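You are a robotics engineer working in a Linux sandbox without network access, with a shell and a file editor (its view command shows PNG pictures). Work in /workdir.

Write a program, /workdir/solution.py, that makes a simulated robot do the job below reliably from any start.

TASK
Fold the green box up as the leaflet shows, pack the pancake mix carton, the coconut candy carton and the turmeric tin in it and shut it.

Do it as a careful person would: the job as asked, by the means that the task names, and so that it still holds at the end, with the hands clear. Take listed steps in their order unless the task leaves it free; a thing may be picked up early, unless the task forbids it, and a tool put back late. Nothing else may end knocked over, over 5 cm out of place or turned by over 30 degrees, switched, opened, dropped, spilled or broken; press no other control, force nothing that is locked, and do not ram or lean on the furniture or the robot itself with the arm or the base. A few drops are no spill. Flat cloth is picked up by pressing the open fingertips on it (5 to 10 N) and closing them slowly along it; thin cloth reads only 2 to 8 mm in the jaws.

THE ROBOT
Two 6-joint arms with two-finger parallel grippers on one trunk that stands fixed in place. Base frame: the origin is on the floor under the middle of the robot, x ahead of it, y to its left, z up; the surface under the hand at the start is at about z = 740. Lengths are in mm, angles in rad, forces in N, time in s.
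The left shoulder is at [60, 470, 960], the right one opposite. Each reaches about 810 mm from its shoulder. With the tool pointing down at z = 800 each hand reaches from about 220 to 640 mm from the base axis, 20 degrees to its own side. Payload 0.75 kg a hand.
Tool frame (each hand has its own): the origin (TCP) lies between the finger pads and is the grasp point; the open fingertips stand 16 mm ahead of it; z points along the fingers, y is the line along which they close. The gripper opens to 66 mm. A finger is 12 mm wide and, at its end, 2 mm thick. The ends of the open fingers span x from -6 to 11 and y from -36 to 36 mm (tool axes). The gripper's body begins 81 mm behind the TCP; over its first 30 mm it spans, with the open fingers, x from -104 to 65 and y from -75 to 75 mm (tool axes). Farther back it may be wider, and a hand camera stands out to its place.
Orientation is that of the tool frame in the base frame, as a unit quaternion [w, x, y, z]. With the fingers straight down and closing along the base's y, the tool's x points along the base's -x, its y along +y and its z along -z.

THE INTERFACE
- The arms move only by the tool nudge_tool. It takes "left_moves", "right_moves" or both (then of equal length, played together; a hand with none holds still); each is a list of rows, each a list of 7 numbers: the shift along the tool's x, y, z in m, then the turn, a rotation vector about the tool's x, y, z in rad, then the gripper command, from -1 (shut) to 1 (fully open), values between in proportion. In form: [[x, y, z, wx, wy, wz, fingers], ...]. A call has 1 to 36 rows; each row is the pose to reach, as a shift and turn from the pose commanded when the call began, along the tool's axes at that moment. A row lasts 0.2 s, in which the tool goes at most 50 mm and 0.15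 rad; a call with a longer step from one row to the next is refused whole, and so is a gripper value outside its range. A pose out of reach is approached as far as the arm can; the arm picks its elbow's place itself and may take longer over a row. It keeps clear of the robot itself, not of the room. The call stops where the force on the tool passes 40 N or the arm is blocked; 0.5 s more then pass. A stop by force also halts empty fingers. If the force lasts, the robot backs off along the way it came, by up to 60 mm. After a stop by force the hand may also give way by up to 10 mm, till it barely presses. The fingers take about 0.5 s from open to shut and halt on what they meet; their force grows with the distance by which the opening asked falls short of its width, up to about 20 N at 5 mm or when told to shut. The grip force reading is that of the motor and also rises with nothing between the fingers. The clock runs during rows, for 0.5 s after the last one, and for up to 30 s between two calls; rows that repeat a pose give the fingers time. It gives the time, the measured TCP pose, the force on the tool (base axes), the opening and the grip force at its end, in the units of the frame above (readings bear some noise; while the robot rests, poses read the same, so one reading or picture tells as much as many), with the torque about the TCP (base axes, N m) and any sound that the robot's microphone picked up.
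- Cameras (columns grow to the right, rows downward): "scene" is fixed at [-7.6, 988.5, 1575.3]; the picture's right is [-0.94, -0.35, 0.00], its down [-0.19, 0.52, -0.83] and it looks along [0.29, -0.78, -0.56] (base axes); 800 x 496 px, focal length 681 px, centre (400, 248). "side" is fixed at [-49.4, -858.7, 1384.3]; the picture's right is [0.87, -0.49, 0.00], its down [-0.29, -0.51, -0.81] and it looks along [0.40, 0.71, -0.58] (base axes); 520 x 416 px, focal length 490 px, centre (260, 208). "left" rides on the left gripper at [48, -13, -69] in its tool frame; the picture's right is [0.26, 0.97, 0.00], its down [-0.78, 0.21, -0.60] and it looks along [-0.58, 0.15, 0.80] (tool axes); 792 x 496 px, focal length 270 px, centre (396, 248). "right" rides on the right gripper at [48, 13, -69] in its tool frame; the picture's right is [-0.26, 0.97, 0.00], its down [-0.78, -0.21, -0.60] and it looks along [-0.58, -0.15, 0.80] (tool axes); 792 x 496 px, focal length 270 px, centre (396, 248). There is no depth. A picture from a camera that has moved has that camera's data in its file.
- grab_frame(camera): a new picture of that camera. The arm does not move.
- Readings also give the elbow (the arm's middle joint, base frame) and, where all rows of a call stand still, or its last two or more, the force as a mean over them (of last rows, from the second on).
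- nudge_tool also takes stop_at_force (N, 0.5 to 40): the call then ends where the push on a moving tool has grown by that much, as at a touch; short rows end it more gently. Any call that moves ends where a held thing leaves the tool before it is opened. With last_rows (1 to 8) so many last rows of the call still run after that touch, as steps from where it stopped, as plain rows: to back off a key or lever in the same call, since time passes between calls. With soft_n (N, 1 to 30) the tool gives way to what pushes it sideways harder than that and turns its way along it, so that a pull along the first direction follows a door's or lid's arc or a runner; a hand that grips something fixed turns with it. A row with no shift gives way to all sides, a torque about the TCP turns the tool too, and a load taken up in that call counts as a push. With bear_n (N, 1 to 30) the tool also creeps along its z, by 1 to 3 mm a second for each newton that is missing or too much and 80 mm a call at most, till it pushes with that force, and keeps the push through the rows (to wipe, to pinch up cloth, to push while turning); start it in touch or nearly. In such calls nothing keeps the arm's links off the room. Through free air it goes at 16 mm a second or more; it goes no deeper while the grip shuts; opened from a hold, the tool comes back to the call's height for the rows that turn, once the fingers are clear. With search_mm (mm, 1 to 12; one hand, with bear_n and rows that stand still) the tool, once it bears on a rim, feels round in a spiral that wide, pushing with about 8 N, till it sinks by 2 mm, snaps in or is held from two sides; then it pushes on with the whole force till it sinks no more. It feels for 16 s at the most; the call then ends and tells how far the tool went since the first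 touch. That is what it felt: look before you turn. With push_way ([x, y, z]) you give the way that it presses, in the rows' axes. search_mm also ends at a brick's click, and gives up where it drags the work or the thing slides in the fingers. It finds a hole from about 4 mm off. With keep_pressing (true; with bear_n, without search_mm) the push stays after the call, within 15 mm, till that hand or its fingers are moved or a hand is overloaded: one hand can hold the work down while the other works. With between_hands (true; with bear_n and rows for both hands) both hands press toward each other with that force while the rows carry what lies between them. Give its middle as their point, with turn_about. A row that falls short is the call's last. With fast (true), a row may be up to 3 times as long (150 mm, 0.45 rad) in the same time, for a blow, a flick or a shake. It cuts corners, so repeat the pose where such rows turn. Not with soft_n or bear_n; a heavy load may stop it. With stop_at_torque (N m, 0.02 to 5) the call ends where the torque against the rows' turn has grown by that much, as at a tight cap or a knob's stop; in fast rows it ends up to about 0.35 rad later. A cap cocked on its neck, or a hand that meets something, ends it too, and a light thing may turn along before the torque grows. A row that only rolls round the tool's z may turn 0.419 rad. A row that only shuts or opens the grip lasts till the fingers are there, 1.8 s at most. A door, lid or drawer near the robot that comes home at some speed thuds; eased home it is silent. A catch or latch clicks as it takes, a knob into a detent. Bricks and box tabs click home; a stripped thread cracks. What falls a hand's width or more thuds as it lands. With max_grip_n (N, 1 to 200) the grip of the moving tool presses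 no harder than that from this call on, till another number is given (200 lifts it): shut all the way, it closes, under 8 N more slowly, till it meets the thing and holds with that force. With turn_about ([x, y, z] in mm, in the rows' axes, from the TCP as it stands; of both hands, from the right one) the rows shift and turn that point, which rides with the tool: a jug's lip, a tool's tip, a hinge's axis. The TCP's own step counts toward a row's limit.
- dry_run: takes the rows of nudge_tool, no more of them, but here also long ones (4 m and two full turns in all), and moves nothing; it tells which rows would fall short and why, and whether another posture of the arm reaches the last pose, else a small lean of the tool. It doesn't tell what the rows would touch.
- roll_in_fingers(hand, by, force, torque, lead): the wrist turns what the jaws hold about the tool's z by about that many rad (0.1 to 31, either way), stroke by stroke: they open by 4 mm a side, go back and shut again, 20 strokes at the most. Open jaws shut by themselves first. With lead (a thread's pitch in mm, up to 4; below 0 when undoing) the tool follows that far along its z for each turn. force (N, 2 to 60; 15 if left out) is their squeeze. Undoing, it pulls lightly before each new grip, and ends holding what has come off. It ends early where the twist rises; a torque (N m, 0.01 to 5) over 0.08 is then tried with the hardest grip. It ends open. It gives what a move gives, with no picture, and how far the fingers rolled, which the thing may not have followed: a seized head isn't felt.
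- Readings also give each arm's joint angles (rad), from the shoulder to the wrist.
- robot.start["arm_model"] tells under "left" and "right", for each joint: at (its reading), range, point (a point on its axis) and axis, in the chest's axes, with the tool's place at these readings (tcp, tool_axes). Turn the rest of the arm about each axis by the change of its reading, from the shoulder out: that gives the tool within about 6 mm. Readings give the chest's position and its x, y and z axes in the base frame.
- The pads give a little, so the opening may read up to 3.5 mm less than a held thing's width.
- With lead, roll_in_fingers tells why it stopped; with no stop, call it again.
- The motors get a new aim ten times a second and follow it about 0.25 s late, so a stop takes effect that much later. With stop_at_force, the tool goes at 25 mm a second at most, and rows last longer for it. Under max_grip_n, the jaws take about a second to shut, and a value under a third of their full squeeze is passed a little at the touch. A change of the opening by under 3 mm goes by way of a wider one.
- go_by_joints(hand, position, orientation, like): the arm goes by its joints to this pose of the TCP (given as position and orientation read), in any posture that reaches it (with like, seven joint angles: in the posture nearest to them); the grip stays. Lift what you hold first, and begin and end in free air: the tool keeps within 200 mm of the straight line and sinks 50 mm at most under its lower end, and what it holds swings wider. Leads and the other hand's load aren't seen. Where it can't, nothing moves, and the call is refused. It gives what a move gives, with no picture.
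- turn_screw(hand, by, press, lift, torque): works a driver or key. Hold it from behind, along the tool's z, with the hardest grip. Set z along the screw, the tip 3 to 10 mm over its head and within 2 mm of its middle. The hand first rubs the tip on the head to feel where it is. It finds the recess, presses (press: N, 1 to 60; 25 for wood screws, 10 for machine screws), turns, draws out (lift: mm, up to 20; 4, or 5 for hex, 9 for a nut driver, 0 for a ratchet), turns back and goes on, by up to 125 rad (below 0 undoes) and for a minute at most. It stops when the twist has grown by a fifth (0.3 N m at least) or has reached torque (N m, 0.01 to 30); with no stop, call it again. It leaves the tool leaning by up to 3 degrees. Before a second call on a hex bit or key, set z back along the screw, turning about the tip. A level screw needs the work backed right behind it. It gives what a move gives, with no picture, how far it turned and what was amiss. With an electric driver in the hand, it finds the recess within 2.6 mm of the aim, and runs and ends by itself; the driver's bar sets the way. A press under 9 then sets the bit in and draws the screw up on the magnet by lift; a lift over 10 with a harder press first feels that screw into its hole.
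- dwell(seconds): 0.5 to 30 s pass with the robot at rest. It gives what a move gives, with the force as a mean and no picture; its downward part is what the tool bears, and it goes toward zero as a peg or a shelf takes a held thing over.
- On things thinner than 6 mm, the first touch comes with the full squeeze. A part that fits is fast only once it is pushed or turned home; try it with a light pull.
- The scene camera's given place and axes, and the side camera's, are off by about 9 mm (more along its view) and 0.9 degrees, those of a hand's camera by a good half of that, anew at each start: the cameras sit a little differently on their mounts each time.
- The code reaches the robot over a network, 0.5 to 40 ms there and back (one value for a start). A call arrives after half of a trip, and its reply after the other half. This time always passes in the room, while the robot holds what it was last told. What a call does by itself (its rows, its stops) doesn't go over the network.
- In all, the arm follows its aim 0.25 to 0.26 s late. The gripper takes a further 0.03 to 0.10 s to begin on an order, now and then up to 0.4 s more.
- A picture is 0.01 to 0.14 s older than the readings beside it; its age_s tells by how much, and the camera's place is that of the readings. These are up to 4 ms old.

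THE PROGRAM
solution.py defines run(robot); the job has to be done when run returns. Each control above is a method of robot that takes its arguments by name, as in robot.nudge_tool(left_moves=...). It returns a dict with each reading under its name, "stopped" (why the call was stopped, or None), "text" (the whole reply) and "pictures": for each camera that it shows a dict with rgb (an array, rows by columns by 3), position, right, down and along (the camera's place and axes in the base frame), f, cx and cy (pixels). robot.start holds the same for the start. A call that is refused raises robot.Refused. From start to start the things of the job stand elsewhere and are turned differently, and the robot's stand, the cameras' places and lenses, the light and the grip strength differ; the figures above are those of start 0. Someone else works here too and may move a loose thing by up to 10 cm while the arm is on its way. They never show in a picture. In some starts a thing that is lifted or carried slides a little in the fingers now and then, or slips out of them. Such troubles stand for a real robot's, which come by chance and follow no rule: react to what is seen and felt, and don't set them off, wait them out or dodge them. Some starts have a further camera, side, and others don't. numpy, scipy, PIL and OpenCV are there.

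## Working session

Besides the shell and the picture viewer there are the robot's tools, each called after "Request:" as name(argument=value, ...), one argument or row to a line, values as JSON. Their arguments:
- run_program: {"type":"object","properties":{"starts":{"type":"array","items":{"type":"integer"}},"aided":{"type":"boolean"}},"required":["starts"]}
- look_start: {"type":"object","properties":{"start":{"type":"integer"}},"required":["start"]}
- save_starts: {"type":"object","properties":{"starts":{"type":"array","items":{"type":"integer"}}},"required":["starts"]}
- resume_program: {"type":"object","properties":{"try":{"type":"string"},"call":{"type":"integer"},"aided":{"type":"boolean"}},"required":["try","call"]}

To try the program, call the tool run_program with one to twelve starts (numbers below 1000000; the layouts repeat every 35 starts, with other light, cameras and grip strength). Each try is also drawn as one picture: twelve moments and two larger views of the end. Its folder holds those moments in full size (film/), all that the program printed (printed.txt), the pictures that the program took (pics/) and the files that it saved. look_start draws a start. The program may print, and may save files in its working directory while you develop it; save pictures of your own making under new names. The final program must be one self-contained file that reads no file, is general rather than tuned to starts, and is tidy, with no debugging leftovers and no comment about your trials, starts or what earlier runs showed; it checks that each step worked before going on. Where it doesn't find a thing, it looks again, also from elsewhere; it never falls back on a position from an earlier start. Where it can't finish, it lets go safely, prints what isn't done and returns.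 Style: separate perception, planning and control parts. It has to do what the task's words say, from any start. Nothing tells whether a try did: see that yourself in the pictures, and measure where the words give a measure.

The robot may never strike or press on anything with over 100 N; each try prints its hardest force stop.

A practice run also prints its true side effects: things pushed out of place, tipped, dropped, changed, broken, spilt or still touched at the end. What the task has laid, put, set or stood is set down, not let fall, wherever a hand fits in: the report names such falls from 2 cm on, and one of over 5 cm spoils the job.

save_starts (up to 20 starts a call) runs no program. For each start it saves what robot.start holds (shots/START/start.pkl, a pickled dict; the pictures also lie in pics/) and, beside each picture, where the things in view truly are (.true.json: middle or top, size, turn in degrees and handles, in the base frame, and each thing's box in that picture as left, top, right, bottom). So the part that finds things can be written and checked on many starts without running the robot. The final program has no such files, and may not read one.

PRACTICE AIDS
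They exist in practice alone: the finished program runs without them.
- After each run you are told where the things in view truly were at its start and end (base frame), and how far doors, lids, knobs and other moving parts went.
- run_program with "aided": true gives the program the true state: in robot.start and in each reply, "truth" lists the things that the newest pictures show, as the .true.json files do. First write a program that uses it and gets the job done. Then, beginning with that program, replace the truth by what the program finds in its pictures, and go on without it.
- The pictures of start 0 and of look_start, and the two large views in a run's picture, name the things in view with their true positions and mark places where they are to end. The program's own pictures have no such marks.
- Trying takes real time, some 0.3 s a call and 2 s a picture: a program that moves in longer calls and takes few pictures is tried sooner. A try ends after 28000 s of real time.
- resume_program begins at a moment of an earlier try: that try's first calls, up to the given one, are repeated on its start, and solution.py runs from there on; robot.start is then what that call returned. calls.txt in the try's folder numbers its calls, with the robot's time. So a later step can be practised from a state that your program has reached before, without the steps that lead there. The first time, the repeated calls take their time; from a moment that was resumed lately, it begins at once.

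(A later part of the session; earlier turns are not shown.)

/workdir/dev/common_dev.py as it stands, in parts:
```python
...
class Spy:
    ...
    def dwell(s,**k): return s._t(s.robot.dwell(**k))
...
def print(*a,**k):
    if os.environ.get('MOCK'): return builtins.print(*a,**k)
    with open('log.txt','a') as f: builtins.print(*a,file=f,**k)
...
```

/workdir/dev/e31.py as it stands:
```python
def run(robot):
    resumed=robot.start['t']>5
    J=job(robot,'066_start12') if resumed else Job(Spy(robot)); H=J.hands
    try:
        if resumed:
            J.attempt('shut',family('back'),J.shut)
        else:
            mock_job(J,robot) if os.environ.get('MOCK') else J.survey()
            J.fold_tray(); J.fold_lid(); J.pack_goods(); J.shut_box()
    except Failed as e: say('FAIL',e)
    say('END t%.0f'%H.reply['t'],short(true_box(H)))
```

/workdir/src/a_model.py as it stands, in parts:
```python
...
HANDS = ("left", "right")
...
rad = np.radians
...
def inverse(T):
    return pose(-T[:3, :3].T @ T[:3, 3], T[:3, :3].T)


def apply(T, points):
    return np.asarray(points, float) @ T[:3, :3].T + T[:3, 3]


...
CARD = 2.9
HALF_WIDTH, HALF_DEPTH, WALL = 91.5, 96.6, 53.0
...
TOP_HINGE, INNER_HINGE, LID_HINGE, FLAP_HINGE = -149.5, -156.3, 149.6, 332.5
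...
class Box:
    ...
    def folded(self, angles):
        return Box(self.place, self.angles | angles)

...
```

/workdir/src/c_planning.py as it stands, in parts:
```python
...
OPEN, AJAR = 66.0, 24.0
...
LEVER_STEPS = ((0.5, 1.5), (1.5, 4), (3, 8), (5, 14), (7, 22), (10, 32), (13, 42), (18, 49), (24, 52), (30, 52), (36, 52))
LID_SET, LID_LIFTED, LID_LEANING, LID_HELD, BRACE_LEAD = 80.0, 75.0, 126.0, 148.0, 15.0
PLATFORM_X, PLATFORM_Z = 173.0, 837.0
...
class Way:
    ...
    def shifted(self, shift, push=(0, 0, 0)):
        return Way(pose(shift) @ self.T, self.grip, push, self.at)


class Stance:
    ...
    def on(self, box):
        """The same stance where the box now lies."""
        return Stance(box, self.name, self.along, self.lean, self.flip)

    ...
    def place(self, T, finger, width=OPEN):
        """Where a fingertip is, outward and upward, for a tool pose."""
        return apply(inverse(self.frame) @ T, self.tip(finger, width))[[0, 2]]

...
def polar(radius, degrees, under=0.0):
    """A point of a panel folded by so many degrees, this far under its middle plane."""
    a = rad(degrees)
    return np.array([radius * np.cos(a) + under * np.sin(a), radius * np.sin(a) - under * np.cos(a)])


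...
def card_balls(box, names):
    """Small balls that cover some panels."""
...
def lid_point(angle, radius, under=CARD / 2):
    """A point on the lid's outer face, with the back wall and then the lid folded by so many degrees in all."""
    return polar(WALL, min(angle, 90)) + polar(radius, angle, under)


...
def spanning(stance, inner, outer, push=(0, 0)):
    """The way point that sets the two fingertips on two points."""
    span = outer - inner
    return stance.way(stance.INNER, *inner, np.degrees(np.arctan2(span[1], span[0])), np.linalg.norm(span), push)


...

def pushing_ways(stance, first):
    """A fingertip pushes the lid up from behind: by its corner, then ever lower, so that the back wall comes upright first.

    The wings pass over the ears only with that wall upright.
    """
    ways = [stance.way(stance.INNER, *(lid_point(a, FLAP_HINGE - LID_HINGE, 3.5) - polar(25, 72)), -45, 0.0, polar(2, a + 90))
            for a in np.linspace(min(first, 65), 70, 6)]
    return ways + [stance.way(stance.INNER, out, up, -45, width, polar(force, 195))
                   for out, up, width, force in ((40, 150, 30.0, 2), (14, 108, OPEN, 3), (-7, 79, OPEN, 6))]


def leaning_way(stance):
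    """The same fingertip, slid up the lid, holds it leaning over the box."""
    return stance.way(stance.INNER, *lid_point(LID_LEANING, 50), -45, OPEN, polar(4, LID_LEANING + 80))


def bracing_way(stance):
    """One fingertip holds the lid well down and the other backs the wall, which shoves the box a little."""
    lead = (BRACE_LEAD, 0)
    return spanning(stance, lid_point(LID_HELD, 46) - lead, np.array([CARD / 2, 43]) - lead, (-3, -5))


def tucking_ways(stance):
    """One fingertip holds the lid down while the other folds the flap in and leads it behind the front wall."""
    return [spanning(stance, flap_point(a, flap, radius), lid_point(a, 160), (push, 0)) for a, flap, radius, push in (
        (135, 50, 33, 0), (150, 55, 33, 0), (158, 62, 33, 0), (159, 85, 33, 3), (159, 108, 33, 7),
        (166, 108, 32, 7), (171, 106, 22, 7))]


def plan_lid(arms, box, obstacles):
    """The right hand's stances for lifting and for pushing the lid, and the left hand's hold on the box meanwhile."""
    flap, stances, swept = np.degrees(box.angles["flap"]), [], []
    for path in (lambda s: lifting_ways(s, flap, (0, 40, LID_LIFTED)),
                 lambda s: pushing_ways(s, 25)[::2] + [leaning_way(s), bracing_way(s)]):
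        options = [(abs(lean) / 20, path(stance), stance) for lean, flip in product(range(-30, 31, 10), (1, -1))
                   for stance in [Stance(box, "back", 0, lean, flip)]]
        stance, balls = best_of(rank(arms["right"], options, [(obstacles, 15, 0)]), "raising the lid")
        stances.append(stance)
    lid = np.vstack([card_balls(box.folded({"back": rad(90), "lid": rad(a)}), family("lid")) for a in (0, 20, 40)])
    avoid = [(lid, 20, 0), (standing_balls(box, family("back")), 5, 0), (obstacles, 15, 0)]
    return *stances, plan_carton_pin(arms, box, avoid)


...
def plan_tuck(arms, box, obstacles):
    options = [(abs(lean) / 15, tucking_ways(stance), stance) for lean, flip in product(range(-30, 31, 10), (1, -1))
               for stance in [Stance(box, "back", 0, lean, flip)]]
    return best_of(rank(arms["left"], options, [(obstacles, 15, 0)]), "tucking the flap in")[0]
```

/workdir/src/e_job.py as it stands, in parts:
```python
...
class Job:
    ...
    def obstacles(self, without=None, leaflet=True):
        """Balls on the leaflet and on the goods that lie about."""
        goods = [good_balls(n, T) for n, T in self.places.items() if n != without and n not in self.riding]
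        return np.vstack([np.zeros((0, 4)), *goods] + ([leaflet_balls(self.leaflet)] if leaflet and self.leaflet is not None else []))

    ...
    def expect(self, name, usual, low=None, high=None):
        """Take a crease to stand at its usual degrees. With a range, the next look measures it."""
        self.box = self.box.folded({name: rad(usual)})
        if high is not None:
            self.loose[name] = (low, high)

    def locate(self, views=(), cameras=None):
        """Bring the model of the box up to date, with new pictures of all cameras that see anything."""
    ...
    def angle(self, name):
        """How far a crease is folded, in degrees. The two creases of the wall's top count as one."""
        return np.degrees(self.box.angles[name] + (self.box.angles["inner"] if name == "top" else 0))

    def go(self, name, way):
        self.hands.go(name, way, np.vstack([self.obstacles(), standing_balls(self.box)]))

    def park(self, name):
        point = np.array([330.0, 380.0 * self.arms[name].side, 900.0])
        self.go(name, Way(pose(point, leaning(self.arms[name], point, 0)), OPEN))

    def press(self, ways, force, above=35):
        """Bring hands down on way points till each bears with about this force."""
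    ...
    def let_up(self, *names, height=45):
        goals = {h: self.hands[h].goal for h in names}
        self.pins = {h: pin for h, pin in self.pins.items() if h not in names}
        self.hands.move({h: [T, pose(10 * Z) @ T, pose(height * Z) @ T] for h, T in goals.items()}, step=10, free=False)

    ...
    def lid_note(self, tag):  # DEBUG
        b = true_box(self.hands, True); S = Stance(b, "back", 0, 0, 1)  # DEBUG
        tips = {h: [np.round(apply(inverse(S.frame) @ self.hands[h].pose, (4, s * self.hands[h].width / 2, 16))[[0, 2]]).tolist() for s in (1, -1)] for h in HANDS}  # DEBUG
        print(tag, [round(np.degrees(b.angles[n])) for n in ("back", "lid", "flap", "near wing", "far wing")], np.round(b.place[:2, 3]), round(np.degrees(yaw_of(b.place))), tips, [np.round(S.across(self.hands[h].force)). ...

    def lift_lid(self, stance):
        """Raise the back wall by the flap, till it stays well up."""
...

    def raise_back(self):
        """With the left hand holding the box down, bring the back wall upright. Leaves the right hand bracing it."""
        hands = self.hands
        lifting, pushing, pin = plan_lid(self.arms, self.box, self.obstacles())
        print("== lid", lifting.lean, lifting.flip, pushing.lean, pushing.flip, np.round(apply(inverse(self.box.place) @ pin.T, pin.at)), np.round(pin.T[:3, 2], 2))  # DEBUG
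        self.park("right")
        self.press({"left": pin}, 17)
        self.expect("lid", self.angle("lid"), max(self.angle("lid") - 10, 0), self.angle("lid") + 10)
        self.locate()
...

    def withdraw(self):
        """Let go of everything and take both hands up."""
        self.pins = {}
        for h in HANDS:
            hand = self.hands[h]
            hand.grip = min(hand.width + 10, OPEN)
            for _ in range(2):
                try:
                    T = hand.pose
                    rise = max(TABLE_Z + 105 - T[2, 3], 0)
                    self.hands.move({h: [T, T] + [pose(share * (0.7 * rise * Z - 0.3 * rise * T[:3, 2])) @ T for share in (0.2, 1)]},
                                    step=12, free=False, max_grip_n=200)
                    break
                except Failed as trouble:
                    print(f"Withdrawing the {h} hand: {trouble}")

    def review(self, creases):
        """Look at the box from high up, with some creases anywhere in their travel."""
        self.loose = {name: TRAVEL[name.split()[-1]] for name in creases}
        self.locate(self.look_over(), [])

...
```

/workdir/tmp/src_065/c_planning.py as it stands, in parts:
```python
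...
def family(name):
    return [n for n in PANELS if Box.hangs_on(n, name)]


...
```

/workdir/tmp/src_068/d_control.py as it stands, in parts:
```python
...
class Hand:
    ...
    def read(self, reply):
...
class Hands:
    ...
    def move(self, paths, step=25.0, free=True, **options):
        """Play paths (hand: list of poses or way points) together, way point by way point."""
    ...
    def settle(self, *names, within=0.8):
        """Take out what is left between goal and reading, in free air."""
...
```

```bash
cd /workdir; sed -n 264,530p src/e_job.py | cut -c1-200; cat dev/common_dev.py | sed -n 1,180p | cut -c1-200
```

```text
        hands.set_grip("right", [0.0] * 3, 200)
        print(" pinched", name, hold, hands["right"].width, short(true_box(hands)))  # DEBUG
        hands.move({"right": pinching_ways(self.box, name, *hold, np.linspace(first, (final, lid), 14))}, step=25, free=False)
        hands.dwell(2.5)
        print(" turned", hands["right"].width, hands["right"].force, short(true_box(hands)), np.round(true_box(hands).place[:2, 3]))  # DEBUG
        back = pinching_ways(self.box, name, *hold, np.linspace((final, lid), (final / 2, max(lid, 6)), 6))
        free = Way(back[-1].T, 30.0)
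        hands.move({"right": back + [free, free, free.shifted(-(95 if "wing" in name else 55) * free.T[:3, 2])]}, step=20, free=False)
        self.expect(name, 0.6 * final - 6, 0, 90)
        self.expect("lid", max(lid, 12), 0, 45)

    def catch_edge(self, worker, stance, force):
        """Set the outer fingertip on the table beside a flat edge and shut it softly against that. Gives its height."""
        hands, hand = self.hands, self.hands[worker]
        hands.move({worker: [stance.way(stance.OUTER, stance.length + 9, 9, SCOOP)]}, max_grip_n=200)
        hands.settle(worker)
        way = stance.way(stance.OUTER, stance.length + 5, -CARD / 2, SCOOP)
        self.touch_down(worker, way)
        height = stance.place(hand.pose, stance.OUTER)[1]
        if height < -6:  # The edge overhangs the table, and the inner fingertip has met the card.
            hands.move({worker: [way.shifted((height + 9) * Z)]}, free=False)
            hands.settle(worker)
        give = stance.across(hand.give(way.at, stance.frame[:3, 0] * (force + 4)))
        sink, T = max((5 + give[0]) * np.sin(rad(-SCOOP)) + give[1], 0) + 1, hand.goal
        ways = [Way(pose(-Z * sink * share) @ T, width) for share, width in ((0.3, OPEN), (0.55, 56), (0.8, 46), (1, 34), (1, 0), (1, 0), (1, 0))]
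        hands.move({worker: ways}, step=50, free=False, max_grip_n=force)
        self.tipnote("caught", worker, stance)  # DEBUG
        return max(stance.place(hand.pose, stance.OUTER, hand.width)[1], -1) - np.sin(rad(-SCOOP)) * (OPEN - hand.width) / 2

    def lever_side(self, worker, stance):
        """Crease a flat side by one of its ears, which is far easier to lift, so that it stays off the table."""
        hands, hand = self.hands, self.hands[worker]
        low = self.catch_edge(worker, stance, 6)
        hand.restart_from(levering_ways(stance, low - 7, [(0, 0)])[0])
        ways = [levering_ways(stance, low - slack, [(0, 0)])[0] for slack in (5, 3.5, 2, 1)]
        deep = self.angle(stance.ear) > 7
        ways += levering_ways(stance, low, LEVER_STEPS if deep else LEVER_STEPS[:7])
        hands.move({worker: ways}, step=20, free=False, slew=0.010, max_grip_n=6)
        self.tipnote("levered", worker, stance)  # DEBUG
        self.expect(stance.name, 15 if deep else 1, 0, 36)
        self.expect(stance.ear, 27 if deep else 13, -3, 60)
        self.let_panel_go(worker, stance)

    def lift_by_tip(self, worker, stance):
        """Crease a flat panel that bends easily by friction on its edge, so that it stays off the table."""
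        hands, hand = self.hands, self.hands[worker]
        low = self.catch_edge(worker, stance, 6)
        hand.restart_from(holding_way(stance, 0, low - 7, 4))
        ways = [holding_way(stance, 0, low - slack, 4) for slack in (5, 3.5, 2, 1)]
        ways += [holding_way(stance, a, polar(stance.length, a)[1] + low, 4) for a in 56 * np.linspace(0.08, 1, 12) ** 1.5]
        hands.move({worker: ways}, step=20, free=False, slew=0.010, max_grip_n=6)
        self.tipnote("tipped", worker, stance)  # DEBUG
        self.expect("top", 13, 0, 39)
        self.expect("inner", 4)
        self.let_panel_go(worker, stance)

    def let_panel_go(self, worker, stance):
        hand = self.hands[worker]
        outs = stance.place(hand.pose, stance.OUTER, hand.width)[0] + 20, stance.length + 9
        self.hands.set_grip(worker, [OPEN], 200)
        self.hands.move({worker: [stance.way(stance.OUTER, out, 66, SCOOP) for out in outs]}, step=12, free=False)

    def lift_panel(self, worker, stance):
        """Get a fingertip well under a raised edge and carry it on till it stands steeply."""
        hands, hand, angle = self.hands, self.hands[worker], self.angle(stance.name)
        out, up = stance.edge(angle)
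        low = max(up - 11, 1.5)
        hands.move({worker: [stance.way(stance.OUTER, out + beside, height, SCOOP) for beside, height in ((12, 62), (10, low + 8), (5, low))]},
                   step=12, free=False, max_grip_n=200)
        hands.set_grip(worker, [0.0] * 5, 6)
        self.tipnote("deep", worker, stance)  # DEBUG
        ways = [holding_way(stance, a, stance.edge(a)[1] + max(low - up, -9), 4) for a in np.linspace(angle, 66, 10)]
        hands.move({worker: ways}, step=20, free=False, slew=0.010, max_grip_n=7)
        self.tipnote("raised", worker, stance)  # DEBUG

    def tipnote(self, tag, worker, stance):  # DEBUG
        b = true_box(self.hands); stance = stance.on(b)  # DEBUG
        print(" ", tag, np.round(b.place[:2, 3]), round(np.degrees(yaw_of(b.place))), short(b, 0.01), "tip", np.round(stance.place(self.hands[worker].pose, 1, self.hands[worker].width), 1), "w%.0f" % 

    def get_behind(self, worker, stance):
        """Lift a panel till it is seen to lean on the fingertip. Gives the stance as the box then lies."""
        name, least = stance.name, 6
        self.locate()
        for _ in range(10):
            self.keep_pressing()
            stance, rest, front = stance.on(self.box), self.angle(name), self.angle("front")
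            if rest > 52:
                out, up = stance.edge(min(rest, 85))
                self.hands.move({worker: [stance.way(stance.OUTER, out + 14, up + rise, SCOOP) for rise in (15, -12)]}, step=12, free=False)
                return stance
            if rest >= least:
                self.lift_panel(worker, stance)
                if name == "top":
                    self.expect("front", 23)
                self.expect(name, 48 if name == "top" else 77, 0, 93)
                self.locate()
                if self.angle(name) > (32 if name == "top" else 55):
                    return stance.on(self.box)
                self.let_panel_go(worker, stance)
                if name == "top":
                    self.expect("front", front, 0, 30)
                self.expect(name, rest, 0, 60)
                least = min(rest + 3, 13)
            elif "side" in name:
                self.lever_side(worker, ear_stance(self.box, stance))
                least = 6
            elif name == "top":
                self.lift_by_tip(worker, stance)
                least = 6
            else:
                break
            self.inspect(worker, stance)
        raise Failed(f"the {name} could not be lifted")

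    def press_over(self, worker, stance, final):
        """Push a standing panel over and bear down on it. Gives whether it got to about so many degrees."""
        hands, hand, radius = self.hands, self.hands[worker], stance.length - 10

        def tip():
            return stance.place(hand.pose, stance.OUTER, hand.width)

        ways = over_ways(stance, np.linspace(88, 132, 6))
        hands.move({worker: ways}, step=6, free=False, max_grip_n=200)
        self.report("over", worker, stance)  # DEBUG
        aim, goal = polar(radius, 132, CARD / 2), polar(radius, final, CARD / 2)
        aim += (aim - tip()).clip(-5, 5) * (1, 0)
        give = stance.across(hand.give(ways[-1].at, stance.frame[:3, [0, 2]] @ polar(1, 234)))
        slant = np.array([-np.clip(give[0] / give[1], 0.45, 0.9), -1])
        for _ in range(8):
            miss = tip()[1] - goal[1]
            if miss < 1:
                break
            aim += np.clip(min(0.7 * miss + 1.5, (30 - np.linalg.norm(hand.force)) / 2), 0, 10) * slant
            hands.move({worker: [stance.way(stance.OUTER, *aim, SCOOP / 2, AJAR, (-3, -5))] * 6}, step=3, free=False)
            self.report("down", worker, stance)  # DEBUG
        return tip()[1] - goal[1] < 3.5

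    def push_over(self, worker, stance, final, hold):
        """Fold a raised panel over to some degrees, and hold it there."""
        hands, finger, radius = self.hands, stance.OUTER, stance.length - 10
        hands[worker].grip = hands[worker].width
        if "side" in stance.name:
            hands.move({worker: sweeping_ways(stance, np.linspace(0, 90, 7))}, step=20, free=False, max_grip_n=200)
            hands.dwell(1)
            self.tipnote("swept", worker, stance)  # DEBUG
            hands.move({worker: sweeping_ways(stance, np.linspace(75, 0, 6))}, step=20, free=False)
            self.tipnote("back", worker, stance)  # DEBUG
        for tries_left in (2, 1, 0):
            if self.press_over(worker, stance, final) or not tries_left:
                break
            hands.move({worker: over_ways(stance, (125, 105, 88))}, step=10, free=False)
        hands.dwell(hold)
        self.report("held", worker, stance)  # DEBUG
        ways = [stance.way(finger, *polar(radius - 3, a, 6), SCOOP / 2, AJAR) for a in np.linspace(final - 15, 0.6 * final, 3)]
        out = polar(stance.length, 0.6 * final - 8)[0] + 10
        ways += [stance.way(finger, out, up, SCOOP / 2, AJAR) for up in (radius, stance.length + 25)]
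        hands.move({worker: ways}, step=12, free=False)
        self.report("done", worker, stance)  # DEBUG

    def fold_over(self, name, final, hold):
        """Crease a panel so far over that it springs back to about upright."""
        worker, stance, pin = plan_fold(self.arms, self.box.folded({"back": 0, "lid": 0}), name, final, self.obstacles())
        print("==", name, worker, stance.along, stance.lean, stance.flip, "pin", np.round(apply(inverse(stance.frame) @ pin.T, pin.at)), np.round(pin.T[:3, 2], 2))  # DEBUG
        self.park(other(worker))
        self.go(worker, stance.way(stance.OUTER, stance.length + 8, 70 if "side" in name else 90, SCOOP))
        self.press({other(worker): pin}, 22, 35 if "side" in name else 60)
        if "wing" in name:
            self.expect("lid", 0)
        self.push_over(worker, self.get_behind(worker, stance), final, hold)
        self.expect(name, 0.6 * final - 5, 30, 111)
        if "side" in name:
            self.expect(name.replace("side", "front ear"), -21)
            self.expect(name.replace("side", "back ear"), -21)
        self.locate()
        self.let_up(other(worker))
        if "wing" in name:
            self.expect("lid", 7, 0, 20)
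            self.locate()

    def turn_ear(self, worker, name, hold, final):
        """Pinch an ear and turn it about its crease to some degrees."""
        hands, angle = self.hands, self.angle(name)
        self.go(worker, ear_ways(self.box, name, *hold, [angle], OPEN)[0].shifted(55 * Z))
        self.expect(name, angle, angle - 30, angle + 30)
        self.locate()
        angle = self.angle(name)
        start = ear_ways(self.box, name, *hold, [angle], 30.0)[0]
        hands.move({worker: [start.shifted(35 * Z), start]}, step=12)
        hands.settle(worker)
        first = max(angle, EAR_GRIPPED)
        hands.move({worker: ear_ways(self.box, name, *hold, np.linspace(angle, first + 0.1, 4), 18.0)}, step=10, free=False)
        hands.set_grip(worker, [0.0] * 5, 10)
        there = ear_ways(self.box, name, *hold, np.linspace(first, final, 20))
        hands.move({worker: there}, step=25, free=False)
        hands.dwell(2.5)
        print(name, hold, "pushed", np.degrees(true_box(hands).angles[name]).round(), np.degrees(true_box(hands).angles[PANELS[name].parent]).round(), hands[worker].force, hands[worker].width, apart(h
        back = ear_ways(self.box, name, *hold, [-90, *np.linspace(final, 90, 7)])[2:]
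        free = Way(back[-1].T, 24.0)
        hands.move({worker: back + [free, free, free, free.shifted(25 * Z), Way(free.shifted(55 * Z).T, OPEN)]},
                   step=25, free=False, max_grip_n=200)
        self.expect(name, 88, -45, 108)
        self.locate()

    def fold_ears(self, end, final):
        worker, holds, pin = plan_ears(self.arms, self.box, end, self.obstacles())
        self.park(worker)
        self.press({other(worker): pin}, 15)
        for name, hold in holds.items():
            if self.angle(name) < EAR_FOLDED:
                self.turn_ear(worker, name, hold, final)
        self.let_up(other(worker))

    def curl_inner_wall(self, stance):
        """Crease the inner wall till its edge stands well off the table."""
        inner = Stance(self.box, "top", 0, stance.lean, stance.flip)
        self.go("left", inner.way(inner.OUTER, inner.length + 8, inner.length + 10, SCOOP))
        inner = self.get_behind("left", inner)
        self.hands["left"].grip = self.hands["left"].width
        ways = [inner.way(inner.OUTER, out, 45, SCOOP, 40.0, (-4, 0)) for out in (16, 6, 35, 64)]
        self.hands.move({"left": ways[:2]}, step=6, free=False, max_grip_n=200)
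        self.report("curled", "left", inner)  # DEBUG
        self.hands.move({"left": [way.shifted(0 * Z) for way in ways[2:]] + [ways[-1].shifted(25 * Z)]}, step=10, free=False)
        self.expect("inner", 6)
        self.expect("top", 17, 0, 60)
        self.expect("front", 20, 0, 45)
        self.inspect("left", stance)

    def fold_front(self):
        hands = self.hands
        stance, pin = plan_front(self.arms, self.box, self.obstacles())
        print("== front", stance.lean, stance.flip, "pin", np.round(apply(inverse(self.box.place) @ pin.T, pin.at)), np.round(pin.T[:3, 2], 2))  # DEBUG
        self.park("left")
        self.press({"right": pin}, 22)
        if self.angle("front") < 70:
            hands.heard = ""
        rolled = self.angle("front") > 35
        if not rolled:
            self.curl_inner_wall(stance)
        stance = stance.on(self.box)
        ways = rolling_ways(stance, self.angle("front"), 100 if rolled else min(self.angle("top"), 75))
        self.go("left", ways[0].shifted(-25 * ways[0].T[:3, 2] + 20 * Z))
        hands.move({"left": ways[:1]}, step=10)
        for way in ways[1:]:
            hands.move({"left": [way]}, step=6, free=False)
            b = true_box(hands, True); print("inner", np.round(stance.on(b).place(hands["left"].pose, -1, hands["left"].width)), "w%.0f" % hands["left"].width, "F", np.round(stance.across(hands["left"
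        for name, degrees in (("front", 45), ("top", 55), ("inner", 45)):
            self.expect(name, degrees)
        self.fix_tabs(stance)
        self.expect("front", 90, 39, 93)
        self.expect("top", 90)
        self.expect("inner", 90)
        self.locate()
        self.let_up("right")

    def snap_tabs(self, stance):
        """Pinch the double wall low down, ease it upward till the tabs ride over the floor, and push them into their slots."""
        hands, hand = self.hands, self.hands["left"]

        def pinch(up, width, push=(0, 0)):
            return stance.way(stance.MIDDLE, -5 - width / 7, up, 0, width, push)

        for up in (13, 17, 21, 24, 27, 30) * 2:
            if up == 13:
                hands.move({"left": [pinch(25, 28), pinch(8, 28)] + [pinch(8, 0)] * 5}, step=3, free=False, max_grip_n=200)
            hands.move({"left": [pinch(up, 0, (4 * (up > 17), 0))] * 4}, step=3, free=False)
            print("snap", up, hand.width, np.round(stance.place(hand.pose, 0)), np.round(stance.across(hand.force)))  # DEBUG
            if hand.width < 12.5:

import pickle, os
def frame(z, x):
    z=unit(z); x=unit(np.array(x,float)-z*(np.array(x)@z))
    return np.array([x,np.cross(z,x),z]).T
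def tips(p,R,lat=0.0):
    return pose(np.asarray(p,float)-R@np.array([5.0,lat,16.0]),R)
DOWN=frame([0,0,-1],[-1,0,0])
def truth_box(reply):
    T={t['name']:t for t in reply['truth']}; b=T['green box']
    return on_table(*b['centre'][:2],rad(b['yaw']))
def angles(reply):
    return {t['name'][10:]:t['now'] for t in reply.get('truth',[]) if 'now' in t and abs(t['now'])>.5}
def dev_calibrate(H,box):
    views=[]
    c=box.place[:3,3]
    for h,sg in (('left',1),('right',-1)):
        H.move({other(h):[pose([300,-sg*400,980],DOWN)]},step=40)
        for (dx,dy,z,tx,ty,yaw) in [(-30,120,900,0,-.3,0),(-60,60,830,.3,-.5,1.2),(-10,130,820,-.1,-.2,-1.2),(-100,20,850,.5,-.6,0),(0,170,810,.3,0,0.3),(-70,80,880,-.1,-.6,-.7),(-40,100,810,.5,-.7,.8
            R=frame([tx,ty*sg,-1],[-np.cos(yaw),np.sin(yaw)*sg,0])
            T=pose([c[0]+dx,c[1]+(dy if sg>0 else -dy-130),z],R)
            if H[h].calibration.joints(T) is None: print('skip'); continue
            H.move({h:[T,T]},step=40); views.append(H.look(h))
            print(h,'err',np.round(H[h].pose[:3,3]-T[:3,3],1))
    H.move({'right':[pose([300,-400,980],DOWN)]},step=40)
    box,n,doubt=fit_box(views,box,shift=10,reaches=(30,20,12,8,5,3,3),calibrations=[H[h].calibration for h in HANDS])
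    print('box',np.round(box.place[:2,3],1),np.degrees(yaw_of(box.place)),n,doubt)
    for h in HANDS: v=H[h].calibration.values; print(h,np.round(np.degrees(v[:12]),2),np.round(v[12:15],1),np.round(np.degrees(v[15:]),2))
    return box,views
def save_state(H,box,name):
    pickle.dump((H.hand,box),open('/workdir/tmp/state_%s.pkl'%name,'wb')) if False else None
    pickle.dump(dict(hands={h:{k:v for k,v in vars(H[h]).items() if k not in('arm','calibration')}|dict(values=H[h].calibration.values) for h in HANDS},place=box.place,angles=box.angles),open('/workdi
def load_state(robot,name):
    s0=pickle.load(open('/workdir/shots/0/start.pkl','rb'))
    st=robot.start
    class R0: start=s0
    H=Hands(R0); H.robot=robot
    d=pickle.load(open('/workdir/tmp/state_%s.pkl'%name,'rb'))
    for h in HANDS:
        v=dict(d['hands'][h]); H[h].calibration.values=v.pop('values'); vars(H[h]).update(v)
    return H,Box(d['place'],d['angles'])

def show(H,tag,cam='scene'):
    r=H.robot.grab_frame(camera=cam)
    T={t['name']:t for t in r.get('truth',[])}
    b=T.get('green box',{})
    print(tag,b.get('centre'),b.get('yaw'),b.get('tilt'),angles(r),'| F',H['left'].force,H['right'].force)
def tip_of(H,h,box):
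    return np.round(apply(inverse(box.place)@H[h].pose,[5,0,16]),1)
def bt(box,p,z,x,lat=0.0):
    "tip pose given in box frame"
    return box.place@tips(p,frame(z,x),lat)
def stiffness(H):
    "regress joint torque on lag"
    rows=[]
    for h,told,q,F,M,way in H.log:
        a=H[h].arm; _,_,axes,T=a.links(q)
        rows.append((told-q, -(a.levers(q,T[:3,3])@F/1000+axes@M), a.weight_torques(q)))
    d,t,g=map(np.array,zip(*rows))
    K=[]
    for j in range(6):
        A=np.c_[d[:,j],g[:,j]]; c=np.linalg.lstsq(A,t[:,j],rcond=None)[0]; K.append(c[0])
        print('joint',j,np.round(c,2),'rms',np.round(np.std(t[:,j]-A@c),3),'of',np.round(np.std(t[:,j]),3))
    return np.array(K)
def _key(r): return '/workdir/tmp/st/%.2f_%.1f_%.1f.pkl'%(r['t'],r['left_position'][0],r['right_position'][1])
_send=Hands.send
def _saving_send(self,*a,**k):
    return _save(self,_send(self,*a,**k))
def _save(self,r):
    if os.environ.get('MOCK'): return r
    pickle.dump({h:{k:v for k,v in vars(self[h]).items() if k not in('arm','calibration')}|dict(values=self[h].calibration.values) for h in HANDS}|dict(reply={k:v for k,v in r.items() if k!='pictures'
    return r
Hands.send=_saving_send
def resume(robot,fallback='cal12'):
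    H,box=load_state(robot,fallback)
    import glob
    num=lambda f:np.array(os.path.basename(f)[:-4].split('_'),float)
    fs=[f for f in glob.glob('/workdir/tmp/st/*.pkl') if np.all(abs(num(f)-num(_key(robot.start)))<(3,4,4))]
    ds=[pickle.load(open(f,'rb')) for f in sorted(fs,key=os.path.getmtime,reverse=True)]
    far=lambda d:sum(np.abs(np.array(d['reply'][h+'_position'])-robot.start[h+'_position']).max()+.2*abs(d['reply'][h+'_grip_width']-robot.start[h+'_grip_width']) for h in HANDS)+abs(d['reply']['t']-r
    if not ds: raise SystemExit('RESYNC!! '+_key(robot.start))
    d=min(ds,key=far); print('resumed at',_key(robot.start)[16:],'off %.2f'%far(d))
    for h in HANDS:
        v=dict(d[h]); H[h].calibration.values=v.pop('values'); vars(H[h]).update(v)
    H.reply=robot.start
    return H,None
TN={'near side':'right side','far side':'left side','near wing':'right lid wing','far wing':'left lid wing','flap':'lid flap','inner':'inner wall','top':'wall top','front':'front wall','back':'back wa
 'near front ear':'right front ear','far front ear':'left front ear','near back ear':'right back ear','far back ear':'left back ear'}
_known={}
GAUGE=[np.eye(4)]
def true_box(H,look=False):
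    if look: H.robot.grab_frame(camera='scene')
    if 'green box' not in _known: return Box(np.eye(4))
    b=_known['green box']
    return Box(GAUGE[0]@on_table(*b['centre'][:2],rad(b['yaw'])),{n:rad(_known['green box '+t]['now']) for n,t in TN.items() if 'green box '+t in _known})
_count=[0]
def dev_keep(self,tag,views,extra=None):
    if os.environ.get('MOCK'): return
    _count[0]+=1
    pickle.dump(dict(views=[dict(rgb=cv2.imencode('.jpg',v.rgb[:,:,::-1],[1,97,cv2.IMWRITE_JPEG_SAMPLING_FACTOR,cv2.IMWRITE_JPEG_SAMPLING_FACTOR_444])[1],bgr=1,f=v.f,c=v.centre+.5,given=v.given,q=v.q,
Job.keep=dev_keep
_look=Hands.look
class Spy:
    def _t(s,r):
        for t in r.get('truth',[]): _known[t['name']]=t
        return r
    def nudge_tool(s,**k): return s._t(s.robot.nudge_tool(**k))
    def dwell(s,**k): return s._t(s.robot.dwell(**k))
    def __init__(s,robot): s.robot=robot; s.Refused=robot.Refused; s.start=robot.start
    def grab_frame(s,**k):
        r=s.robot.grab_frame(**k)
        for t in r.get('truth',[]): _known[t['name']]=t
        return r
    def __getattr__(s,n): return getattr(s.robot,n)
_locate=Job.locate
OVERRIDE=[True]
def dev_locate(self,*a,**k):
    loose=dict(self.loose)
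    if os.environ.get('MOCK'): self.loose={}; return
    try: _locate(self,*a,**k)
    finally:
      if 'green box' in _known:
        t=true_box(self.hands); b=self.box
        d=apply(inverse(t.place),b.place[:3,3])[:2]; dy=np.degrees(wrap(yaw_of(b.place)-yaw_of(t.place)))
        errs={n:np.degrees(b.angles[n]-t.angles[n]) for n in PANELS}
        lim=lambda n:(2.5 if t.angles['lid']+t.angles['back']<.15 else 6) if n in('lid','back') else 30 if n in('top','inner','front') else 14 if 'ear' in n else 10
        bad=[n for n in loose if abs(errs[n])>lim(n)]; far=np.abs(d).max()>8 or abs(dy)>3
        print('  SEE k%d'%_count[0],'BAD' if bad or far else '',np.round(d,1),'%.1f'%dy,' '.join('%s%s %.0f:%+.0f'%('' if n in loose else '~',''.join(w[0] for w in n.split()) if ' ' in n else n,np.deg
        pickle.dump((t.place,t.angles),open('k%03d_true.pkl'%_count[0],'wb'))
        if OVERRIDE[0] and (bad or far): self.box=Box(t.place,b.angles|{n:t.angles[n] for n in loose})
Job.locate=dev_locate
_survey=Job.survey
def dev_survey(self):
    _known.update({t['name']:t for t in self.hands.robot.start.get('truth',[])})
    _survey(self)
    if 'truth' in self.hands.robot.start:
        GAUGE[0]=self.box.place@inverse(true_box(self.hands).place)
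    pickle.dump(dict({k:v for k,v in vars(self).items() if k not in('hands','arms','box')},gauge=GAUGE[0],mounts=self.hands.mounts),open('job.pkl','wb'))
Job.survey=dev_survey
def dev_report(self,t,h,S):
    H=self.hands; hand=H[h]; b=true_box(H); a=b.angles[S.name]; S2=S.on(b); p=S2.place(hand.pose,1,hand.width)
    sh=apply(inverse(S.frame)@S2.frame,[0,0,0])
    print(t,'tip',np.round(p,1),'r,u %.1f %.1f'%(p@(np.cos(a),np.sin(a)),p@(-np.sin(a),np.cos(a))),'F',np.round(S.across(hand.force)),'ang %.1f'%np.degrees(a),np.round(sh[:2]))
Job.report=dev_report
def job(robot,folder):
    H,box=resume(robot); H.robot=Spy(robot)
    J=Job.__new__(Job); J.hands=H; J.arms={h:H[h].arm for h in HANDS}
    vars(J).update(pickle.load(open('/workdir/runs/%s/job.pkl'%folder,'rb'))); GAUGE[0]=J.gauge; J.riding={}; J.loose={}; J.table=J.table>.4
    for c,m in J.mounts.items():
        if m.shape==(6,): v=H.look(c); v.slack=m; v.update(); m=v.camera
        H.mounts[c]=m
    for c in (*HANDS,*J.cameras): H.robot.grab_frame(camera=c)
    J.box=true_box(H)
    for n in GOODS:
        if n in _known: J.places[n]=GAUGE[0]@on_table(*_known[n]['centre'][:2],rad(_known[n]['yaw']))
        if in_the_box(n,J.places[n],J.box): J.riding[n]=inverse(J.box.place)@J.places[n]
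    return J
def state(J): print('STATE t%.0f'%J.hands.reply['t'],np.round(J.box.place[:2,3]),round(np.degrees(yaw_of(J.box.place))),{''.join(w[0] for w in n.split()) if ' ' in n else n:round(np.degrees(a)) for n,

def short(b,least=.03): return ' '.join('%s=%.0f'%(''.join(w[0] for w in n.split()) if ' ' in n else n,np.degrees(a)) for n,a in b.angles.items() if abs(a)>least)

import builtins
def print(*a,**k):
    if os.environ.get('MOCK'): return builtins.print(*a,**k)
    with open('log.txt','a') as f: builtins.print(*a,file=f,**k)
def say(*a): builtins.print(*a); print(*a) if not os.environ.get('MOCK') else 0
def start_number(): return int(os.getcwd().split('start')[-1]) if 'start' in os.getcwd() else int(os.environ.get('START',0))
def mock_job(J,robot):
    J.box=Box(truth_box(robot.start)); V=[View(p) for p in robot.start['pictures'].values()]; J.table_edge=find_table_edge(V); J.leaflet=find_leaflet(V); J.table=GRID[...,0]>J.table_edge; print('edge'
    J.places={n:on_table(*_known[n]['centre'][:2],rad(_known[n]['yaw'])) for n in GOODS}; Job.spot_good=lambda s,w,n:True
    def after(name,effect):
        f=getattr(Job,name)
        def g(s,*a):
            r=f(s,*a); effect(s,*a); return r
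        setattr(Job,name,g)
    after('snap_tabs',lambda s,S:setattr(s.hands,'heard','click, click'))
    after('pick_up',lambda s,n,b:[setattr(s.hands[h],'width',GOODS[n].size[1]) for h in HANDS])
    Job.carry=lambda s,n,b:(s.pick_up(n,b),s.let_up(*HANDS),s.places.__setitem__(n,b))
    def fetched(s,n,views=()): s.places[n]=pose(-65*X)@s.places[n]
    Job.look_for=fetched
```

```bash
cd /workdir; cp -r src tmp/src_069; python3 - <<'E'
import re
p='src/c_planning.py'; s=open(p).read()
s=s.replace("LID_SET, LID_LIFTED, LID_LEANING, LID_HELD, BRACE_LEAD = 80.0, 75.0, 126.0, 148.0, 15.0","LID_SET, LID_LIFTED, LID_HELD = 80.0, 75.0, 153.0")
a=s.index("def pushing_ways"); b=s.index("def tucking_ways")
s=s[:a]+'''def pushing_ways(stance, first):
    """The shut fingers push the lid upright from behind, by its corner."""
    ways = [stance.way(stance.INNER, *(lid_point(a, FLAP_HINGE - LID_HINGE, 3.5) - polar(25, 72)), -45, 0.0, polar(2, a + 90))
            for a in np.linspace(min(first, 65), 70, 6)]
    return ways + [stance.way(stance.INNER, 40, 150, -45, 0.0, (-1, 0))]


def backstop_way(stance, push=0.0):
    """The shut fingers stand against the front wall, low enough for the flap to pass over them."""
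    return stance.way(stance.OUTER, -2 * HALF_DEPTH - CARD / 2, 36, 52, 0.0, (push, 0))


def righting_ways(stance):
    """The same fingers go down behind the lid and push the back wall upright: only then do the wings pass over the ears."""
    return [stance.way(stance.INNER, out, up, -45, 0.0, (-push, 0)) for out, up, push in (
        (38, 85, 1), (54, 48, 0), (52, 28, 0), (36, 31, 3), (18, 36, 6), (0, 41, 8))]


def lowering_ways(stance):
    """From the wall, one fingertip slides up the lid and brings it well down, while the other comes to back the wall."""
    return [stance.way(stance.INNER, -1, 57, -45, 0.0, (-5, 0)),
            stance.way(stance.INNER, *lid_point(138, 16), -45, 28.0, (-4, -2)),
            stance.way(stance.INNER, *lid_point(145, 30), -42, 46.0, (-3, -3)),
            spanning(stance, lid_point(LID_HELD, 48), np.array([CARD / 2 + 3, 42]), (-2, -3))]


'''+s[b:]
s=s.replace("(135, 50, 33, 0), (150, 55, 33, 0), (158, 62, 33, 0)","(142, 50, 33, 0), (152, 55, 33, 0), (158, 62, 33, 0)")
s=s.replace("lambda s: pushing_ways(s, 25)[::2] + [leaning_way(s), bracing_way(s)]):","lambda s: pushing_ways(s, 25)[::3] + righting_ways(s)[2::3] + lowering_ways(s)[-1:]):")
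s=s.replace('''    lid = np.vstack([card_balls(box.folded({"back": rad(90), "lid": rad(a)}), family("lid")) for a in (0, 20, 40)])''','''    lid = card_balls(box.folded({"back": rad(55), "lid": rad(55)}), family("lid"))''')
s=s.replace('''    options = [(abs(lean) / 15, tucking_ways(stance), stance) for''','''    """The left hand's stance at the front wall, to back it and to tuck the flap in."""
    options = [(abs(lean) / 15, [backstop_way(stance)] + tucking_ways(stance), stance) for''')
open(p,'w').write(s)
p='src/e_job.py'; s=open(p).read()
a=s.index("    def raise_back(self):"); b=s.index("    def withdraw(self):")
s=s[:a]+'''    def raise_lid(self):
        """With the left hand holding the box down, stand the lid upright. Gives the stance of the right hand, which it leans on."""
        hands = self.hands
        lifting, pushing, pin = plan_lid(self.arms, self.box, self.obstacles())
        print("== lid", lifting.lean, lifting.flip, pushing.lean, pushing.flip, np.round(apply(inverse(self.box.place) @ pin.T, pin.at)), np.round(pin.T[:3, 2], 2))  # DEBUG
        self.park("right")
        self.press({"left": pin}, 17)
        self.expect("lid", self.angle("lid"), max(self.angle("lid") - 10, 0), self.angle("lid") + 10)
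        self.locate()
        if self.angle("back") + self.angle("lid") < 28:
            self.lift_lid(lifting.on(self.box))
        self.lid_note("rest")  # DEBUG
        stance = pushing.on(self.box)
        ways = pushing_ways(stance, self.angle("back") + self.angle("lid") - 10)
        self.go("right", ways[0].shifted(-30 * ways[0].T[:3, 2]))
        hands.move({"right": ways}, step=15, free=False, max_grip_n=200)
        self.lid_note("pushed")  # DEBUG
        self.expect("back", 46)
        self.expect("lid", 44)
        self.let_up("left", height=60)
        return stance

    def lower_lid(self, behind, before):
        """With the left hand backing the box, right the back wall and bring the lid well down. The right hand stays on it."""
        hands, away = self.hands, -self.box.place[:3, 1]
        self.go("left", backstop_way(before).shifted(30 * away + 10 * Z))
        hands.move({"left": [backstop_way(before).shifted(6 * away)]}, step=8, max_grip_n=200)
        hands.settle("left")
        self.lid_note("backstop")  # DEBUG
        for way in righting_ways(behind) + lowering_ways(behind):
            hands.move({"right": [way], "left": [backstop_way(before, way.push @ away)]}, step=8, free=False)
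            self.lid_note("righting")  # DEBUG
        hands.dwell(2)
        hands.move({"left": [backstop_way(before).shifted(out * away) for out in (6, 60)]}, step=8, free=False)
        self.lid_note("left")  # DEBUG
        self.expect("back", 88)
        self.expect("lid", LID_HELD - 88, 40, 80)
        self.expect("flap", 50, 36, 72)
        self.locate()

    def tuck_flap(self, stance):
        """Fold the flap in behind the front wall and press the lid home."""
        hands = self.hands
        ways = tucking_ways(stance)
        self.go("left", ways[0].shifted(-25 * ways[0].T[:3, 2]))
        for way in ways:
            hands.move({"left": [way]}, step=5, free=False, max_grip_n=200)
            self.lid_note("tuck")  # DEBUG
        for a, push in ((171, 0), (175, 3), (180, 8), (180, 14)):
            hands.move({"left": [stance.way(stance.OUTER, *lid_point(a, 165), 8, OPEN, (0, -push))]}, step=5, free=False)
            self.lid_note("shut")  # DEBUG
        hands.dwell(3)
        self.let_up(*HANDS)
        self.lid_note("end")  # DEBUG

    def shut(self):
        behind = self.raise_lid()
        before = plan_tuck(self.arms, self.box, self.obstacles())
        self.lower_lid(behind, before)
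        self.tuck_flap(before.on(self.box))
        self.expect("lid", 90)
        self.expect("flap", 90)
        self.review(("back", "lid"))

'''+s[b:]
open(p,'w').write(s)
E
tools/build.sh dev/common_dev.py dev/e31.py; cd tmp; LAYOUT=12 START=1 N=900 python3 ../tools/mock.py | grep -E "plan|STATE|FAIL|Trouble|END|Error" | tail -12 | cut -c1-200
```

```text
STATE t0 [385. 160.] 180 {'front': 90, 'top': 90, 'inner': 90, 'lid': 7, 'flap': 59, 'ns': 90, 'nfe': 88, 'nbe': 88, 'nw': 93, 'fs': 90, 'ffe': 88, 'fbe': 88, 'fw': 93}
  plan carrying the coconut candy carton 1.0
STATE t0 [385. 160.] 180 {'front': 90, 'top': 90, 'inner': 90, 'lid': 7, 'flap': 59, 'ns': 90, 'nfe': 88, 'nbe': 88, 'nw': 93, 'fs': 90, 'ffe': 88, 'fbe': 88, 'fw': 93}
  plan carrying the turmeric tin 0.5
STATE t0 [385. 160.] 180 {'front': 90, 'top': 90, 'inner': 90, 'lid': 7, 'flap': 59, 'ns': 90, 'nfe': 88, 'nbe': 88, 'nw': 93, 'fs': 90, 'ffe': 88, 'fbe': 88, 'fw': 93}
STATE t0 [385.  30.] 180 {'front': 90, 'top': 90, 'inner': 90, 'lid': 7, 'flap': 59, 'ns': 90, 'nfe': 88, 'nbe': 88, 'nw': 93, 'fs': 90, 'ffe': 88, 'fbe': 88, 'fw': 93}
  plan raising the lid 4.6
  plan raising the lid 0.0
  plan holding the box 0.4
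  plan tucking the flap in 1.4
STATE t0 [385.  30.] 180 {'front': 90, 'top': 90, 'inner': 90, 'back': 88, 'lid': 90, 'flap': 90, 'ns': 90, 'nfe': 88, 'nbe': 88, 'nw': 93, 'fs': 90, 'ffe': 88, 'fbe': 88, 'fw': 93}
END t0 
```

Request:
resume_program(
  try="068_start12",
  call=658,
  aided=true,
)

```text
start 12: the program ran to its end; ended at 1113 s after 94 calls; force stops 0; side effects: none; picture: runs/070_start12/film.png
truly, at the start (base frame, mm): green box middle [459.0, 78.0, 741.0], turned -175.0 degrees; pancake mix carton middle [408.0, -432.0, 752.0], turned -172.0 degrees; green box inside top [459.0, 76.0, 743.0], turned -175.0 degrees; coconut candy carton middle [631.0, 349.0, 750.0], turned -27.0 degrees; turmeric tin middle [300.0, 374.0, 751.0], turned -114.0 degrees; green box right back ear middle [353.0, -55.0, 741.0], turned to 0.0 degrees (shut 90.0, open 0.0); green box right lid wing middle [374.0, -176.0, 741.0], turned to 0.0 degrees (shut 90.0, open 0.0); green box back wall middle [470.0, -45.0, 741.0], turned to -0.0 degrees (shut 90.0, open 0.0); green box right front ear middle [330.0, 189.0, 741.0], turned to -0.0 degrees (shut 90.0, open 0.0); green box right side middle [341.0, 67.0, 741.0], turned to 0.0 degrees (shut 90.0, open 0.0); green box lid middle [481.0, -162.0, 741.0], turned to 0.0 degrees (shut 90.0, open 0.0); green box inner wall middle [441.0, 260.0, 741.0], turned to -0.0 degrees (shut 90.0, open 0.0); green box wall top middle [444.0, 230.0, 741.0], turned to -0.0 degrees (shut 90.0, open 0.0); green box front wall middle [447.0, 201.0, 741.0], turned to -0.0 degrees (shut 90.0, open 0.0); green box lid flap middle [492.0, -275.0, 741.0], turned to 0.0 degrees (shut 90.0, open 0.0); green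 box left back ear middle [588.0, -33.0, 741.0], turned to 0.0 degrees (shut 90.0, open 0.0)
truly, at the end (base frame, mm): green box middle [385.0, 74.0, 741.0], turned 180.0 degrees; pancake mix carton middle [350.0, 74.0, 755.0], turned 90.0 degrees; green box inside top [385.0, 72.0, 743.0], turned 180.0 degrees; coconut candy carton middle [425.0, 107.0, 753.0], turned -89.0 degrees; turmeric tin middle [421.0, 30.0, 754.0], turned -104.0 degrees; green box lid flap middle [384.0, -140.0, 954.0], turned to 63.4 degrees (shut 90.0, open 0.0); green box wall top middle [386.0, 167.0, 795.0], turned to 90.2 degrees (shut 90.0, open 0.0); green box lid middle [384.0, -107.0, 857.0], turned to 18.6 degrees (shut 90.0, open 0.0); green box front wall middle [386.0, 171.0, 768.0], turned to 89.5 degrees (shut 90.0, open 0.0); green box right lid wing middle [300.0, -91.0, 870.0], turned to 97.8 degrees (shut 90.0, open 0.0); green box inner wall middle [386.0, 164.0, 768.0], turned to 89.0 degrees (shut 90.0, open 0.0); green box right side middle [293.0, 74.0, 768.0], turned to 89.3 degrees (shut 90.0, open 0.0); green box left side middle [477.0, 74.0, 768.0], turned to 89.3 degrees (shut 90.0, open 0.0); green box back wall middle [385.0, -43.0, 759.0], turned to 41.8 degrees (shut 90.0, open 0.0); green box right back ear middle [322.0, -19.0, 768.0], turned to 90.0 degrees (shut 90.0, open 0.0); green box left back ear middle [447.0, -20.0, 768.0], turned to 89.4 degrees (shut 90.0, open 0.0)
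truly, parts that move: green box right back ear turns from 90 (shut) to 0 (open) degrees: 0 at the start, 0 to 112.2 on the way, 90 at the end; green box right lid wing turns from 90 (shut) to 0 (open) degrees: 0 at the start, 0 to 97.9 on the way, 97.8 at the end; green box back wall turns from 90 (shut) to 0 (open) degrees: -0 at the start, -0 to 91.2 on the way, 41.8 at the end; green box right front ear turns from 90 (shut) to 0 (open) degrees: -0 at the start, -0 to -0 on the way, -0 at the end; green box right side turns from 90 (shut) to 0 (open) degrees: 0 at the start, 0 to 89.4 on the way, 89.3 at the end; green box lid turns from 90 (shut) to 0 (open) degrees: 0 at the start, 0 to 51.1 on the way, 18.6 at the end; green box inner wall turns from 90 (shut) to 0 (open) degrees: -0 at the start, -0 to 89 on the way, 89 at the end; green box wall top turns from 90 (shut) to 0 (open) degrees: -0 at the start, -0 to 90.4 on the way, 90.2 at the end
END t1113 front=90 top=90 inner=89 back=42 lid=19 flap=63 ns=89 nbe=90 nw=98 fs=89 fbe=89 fw=100
```

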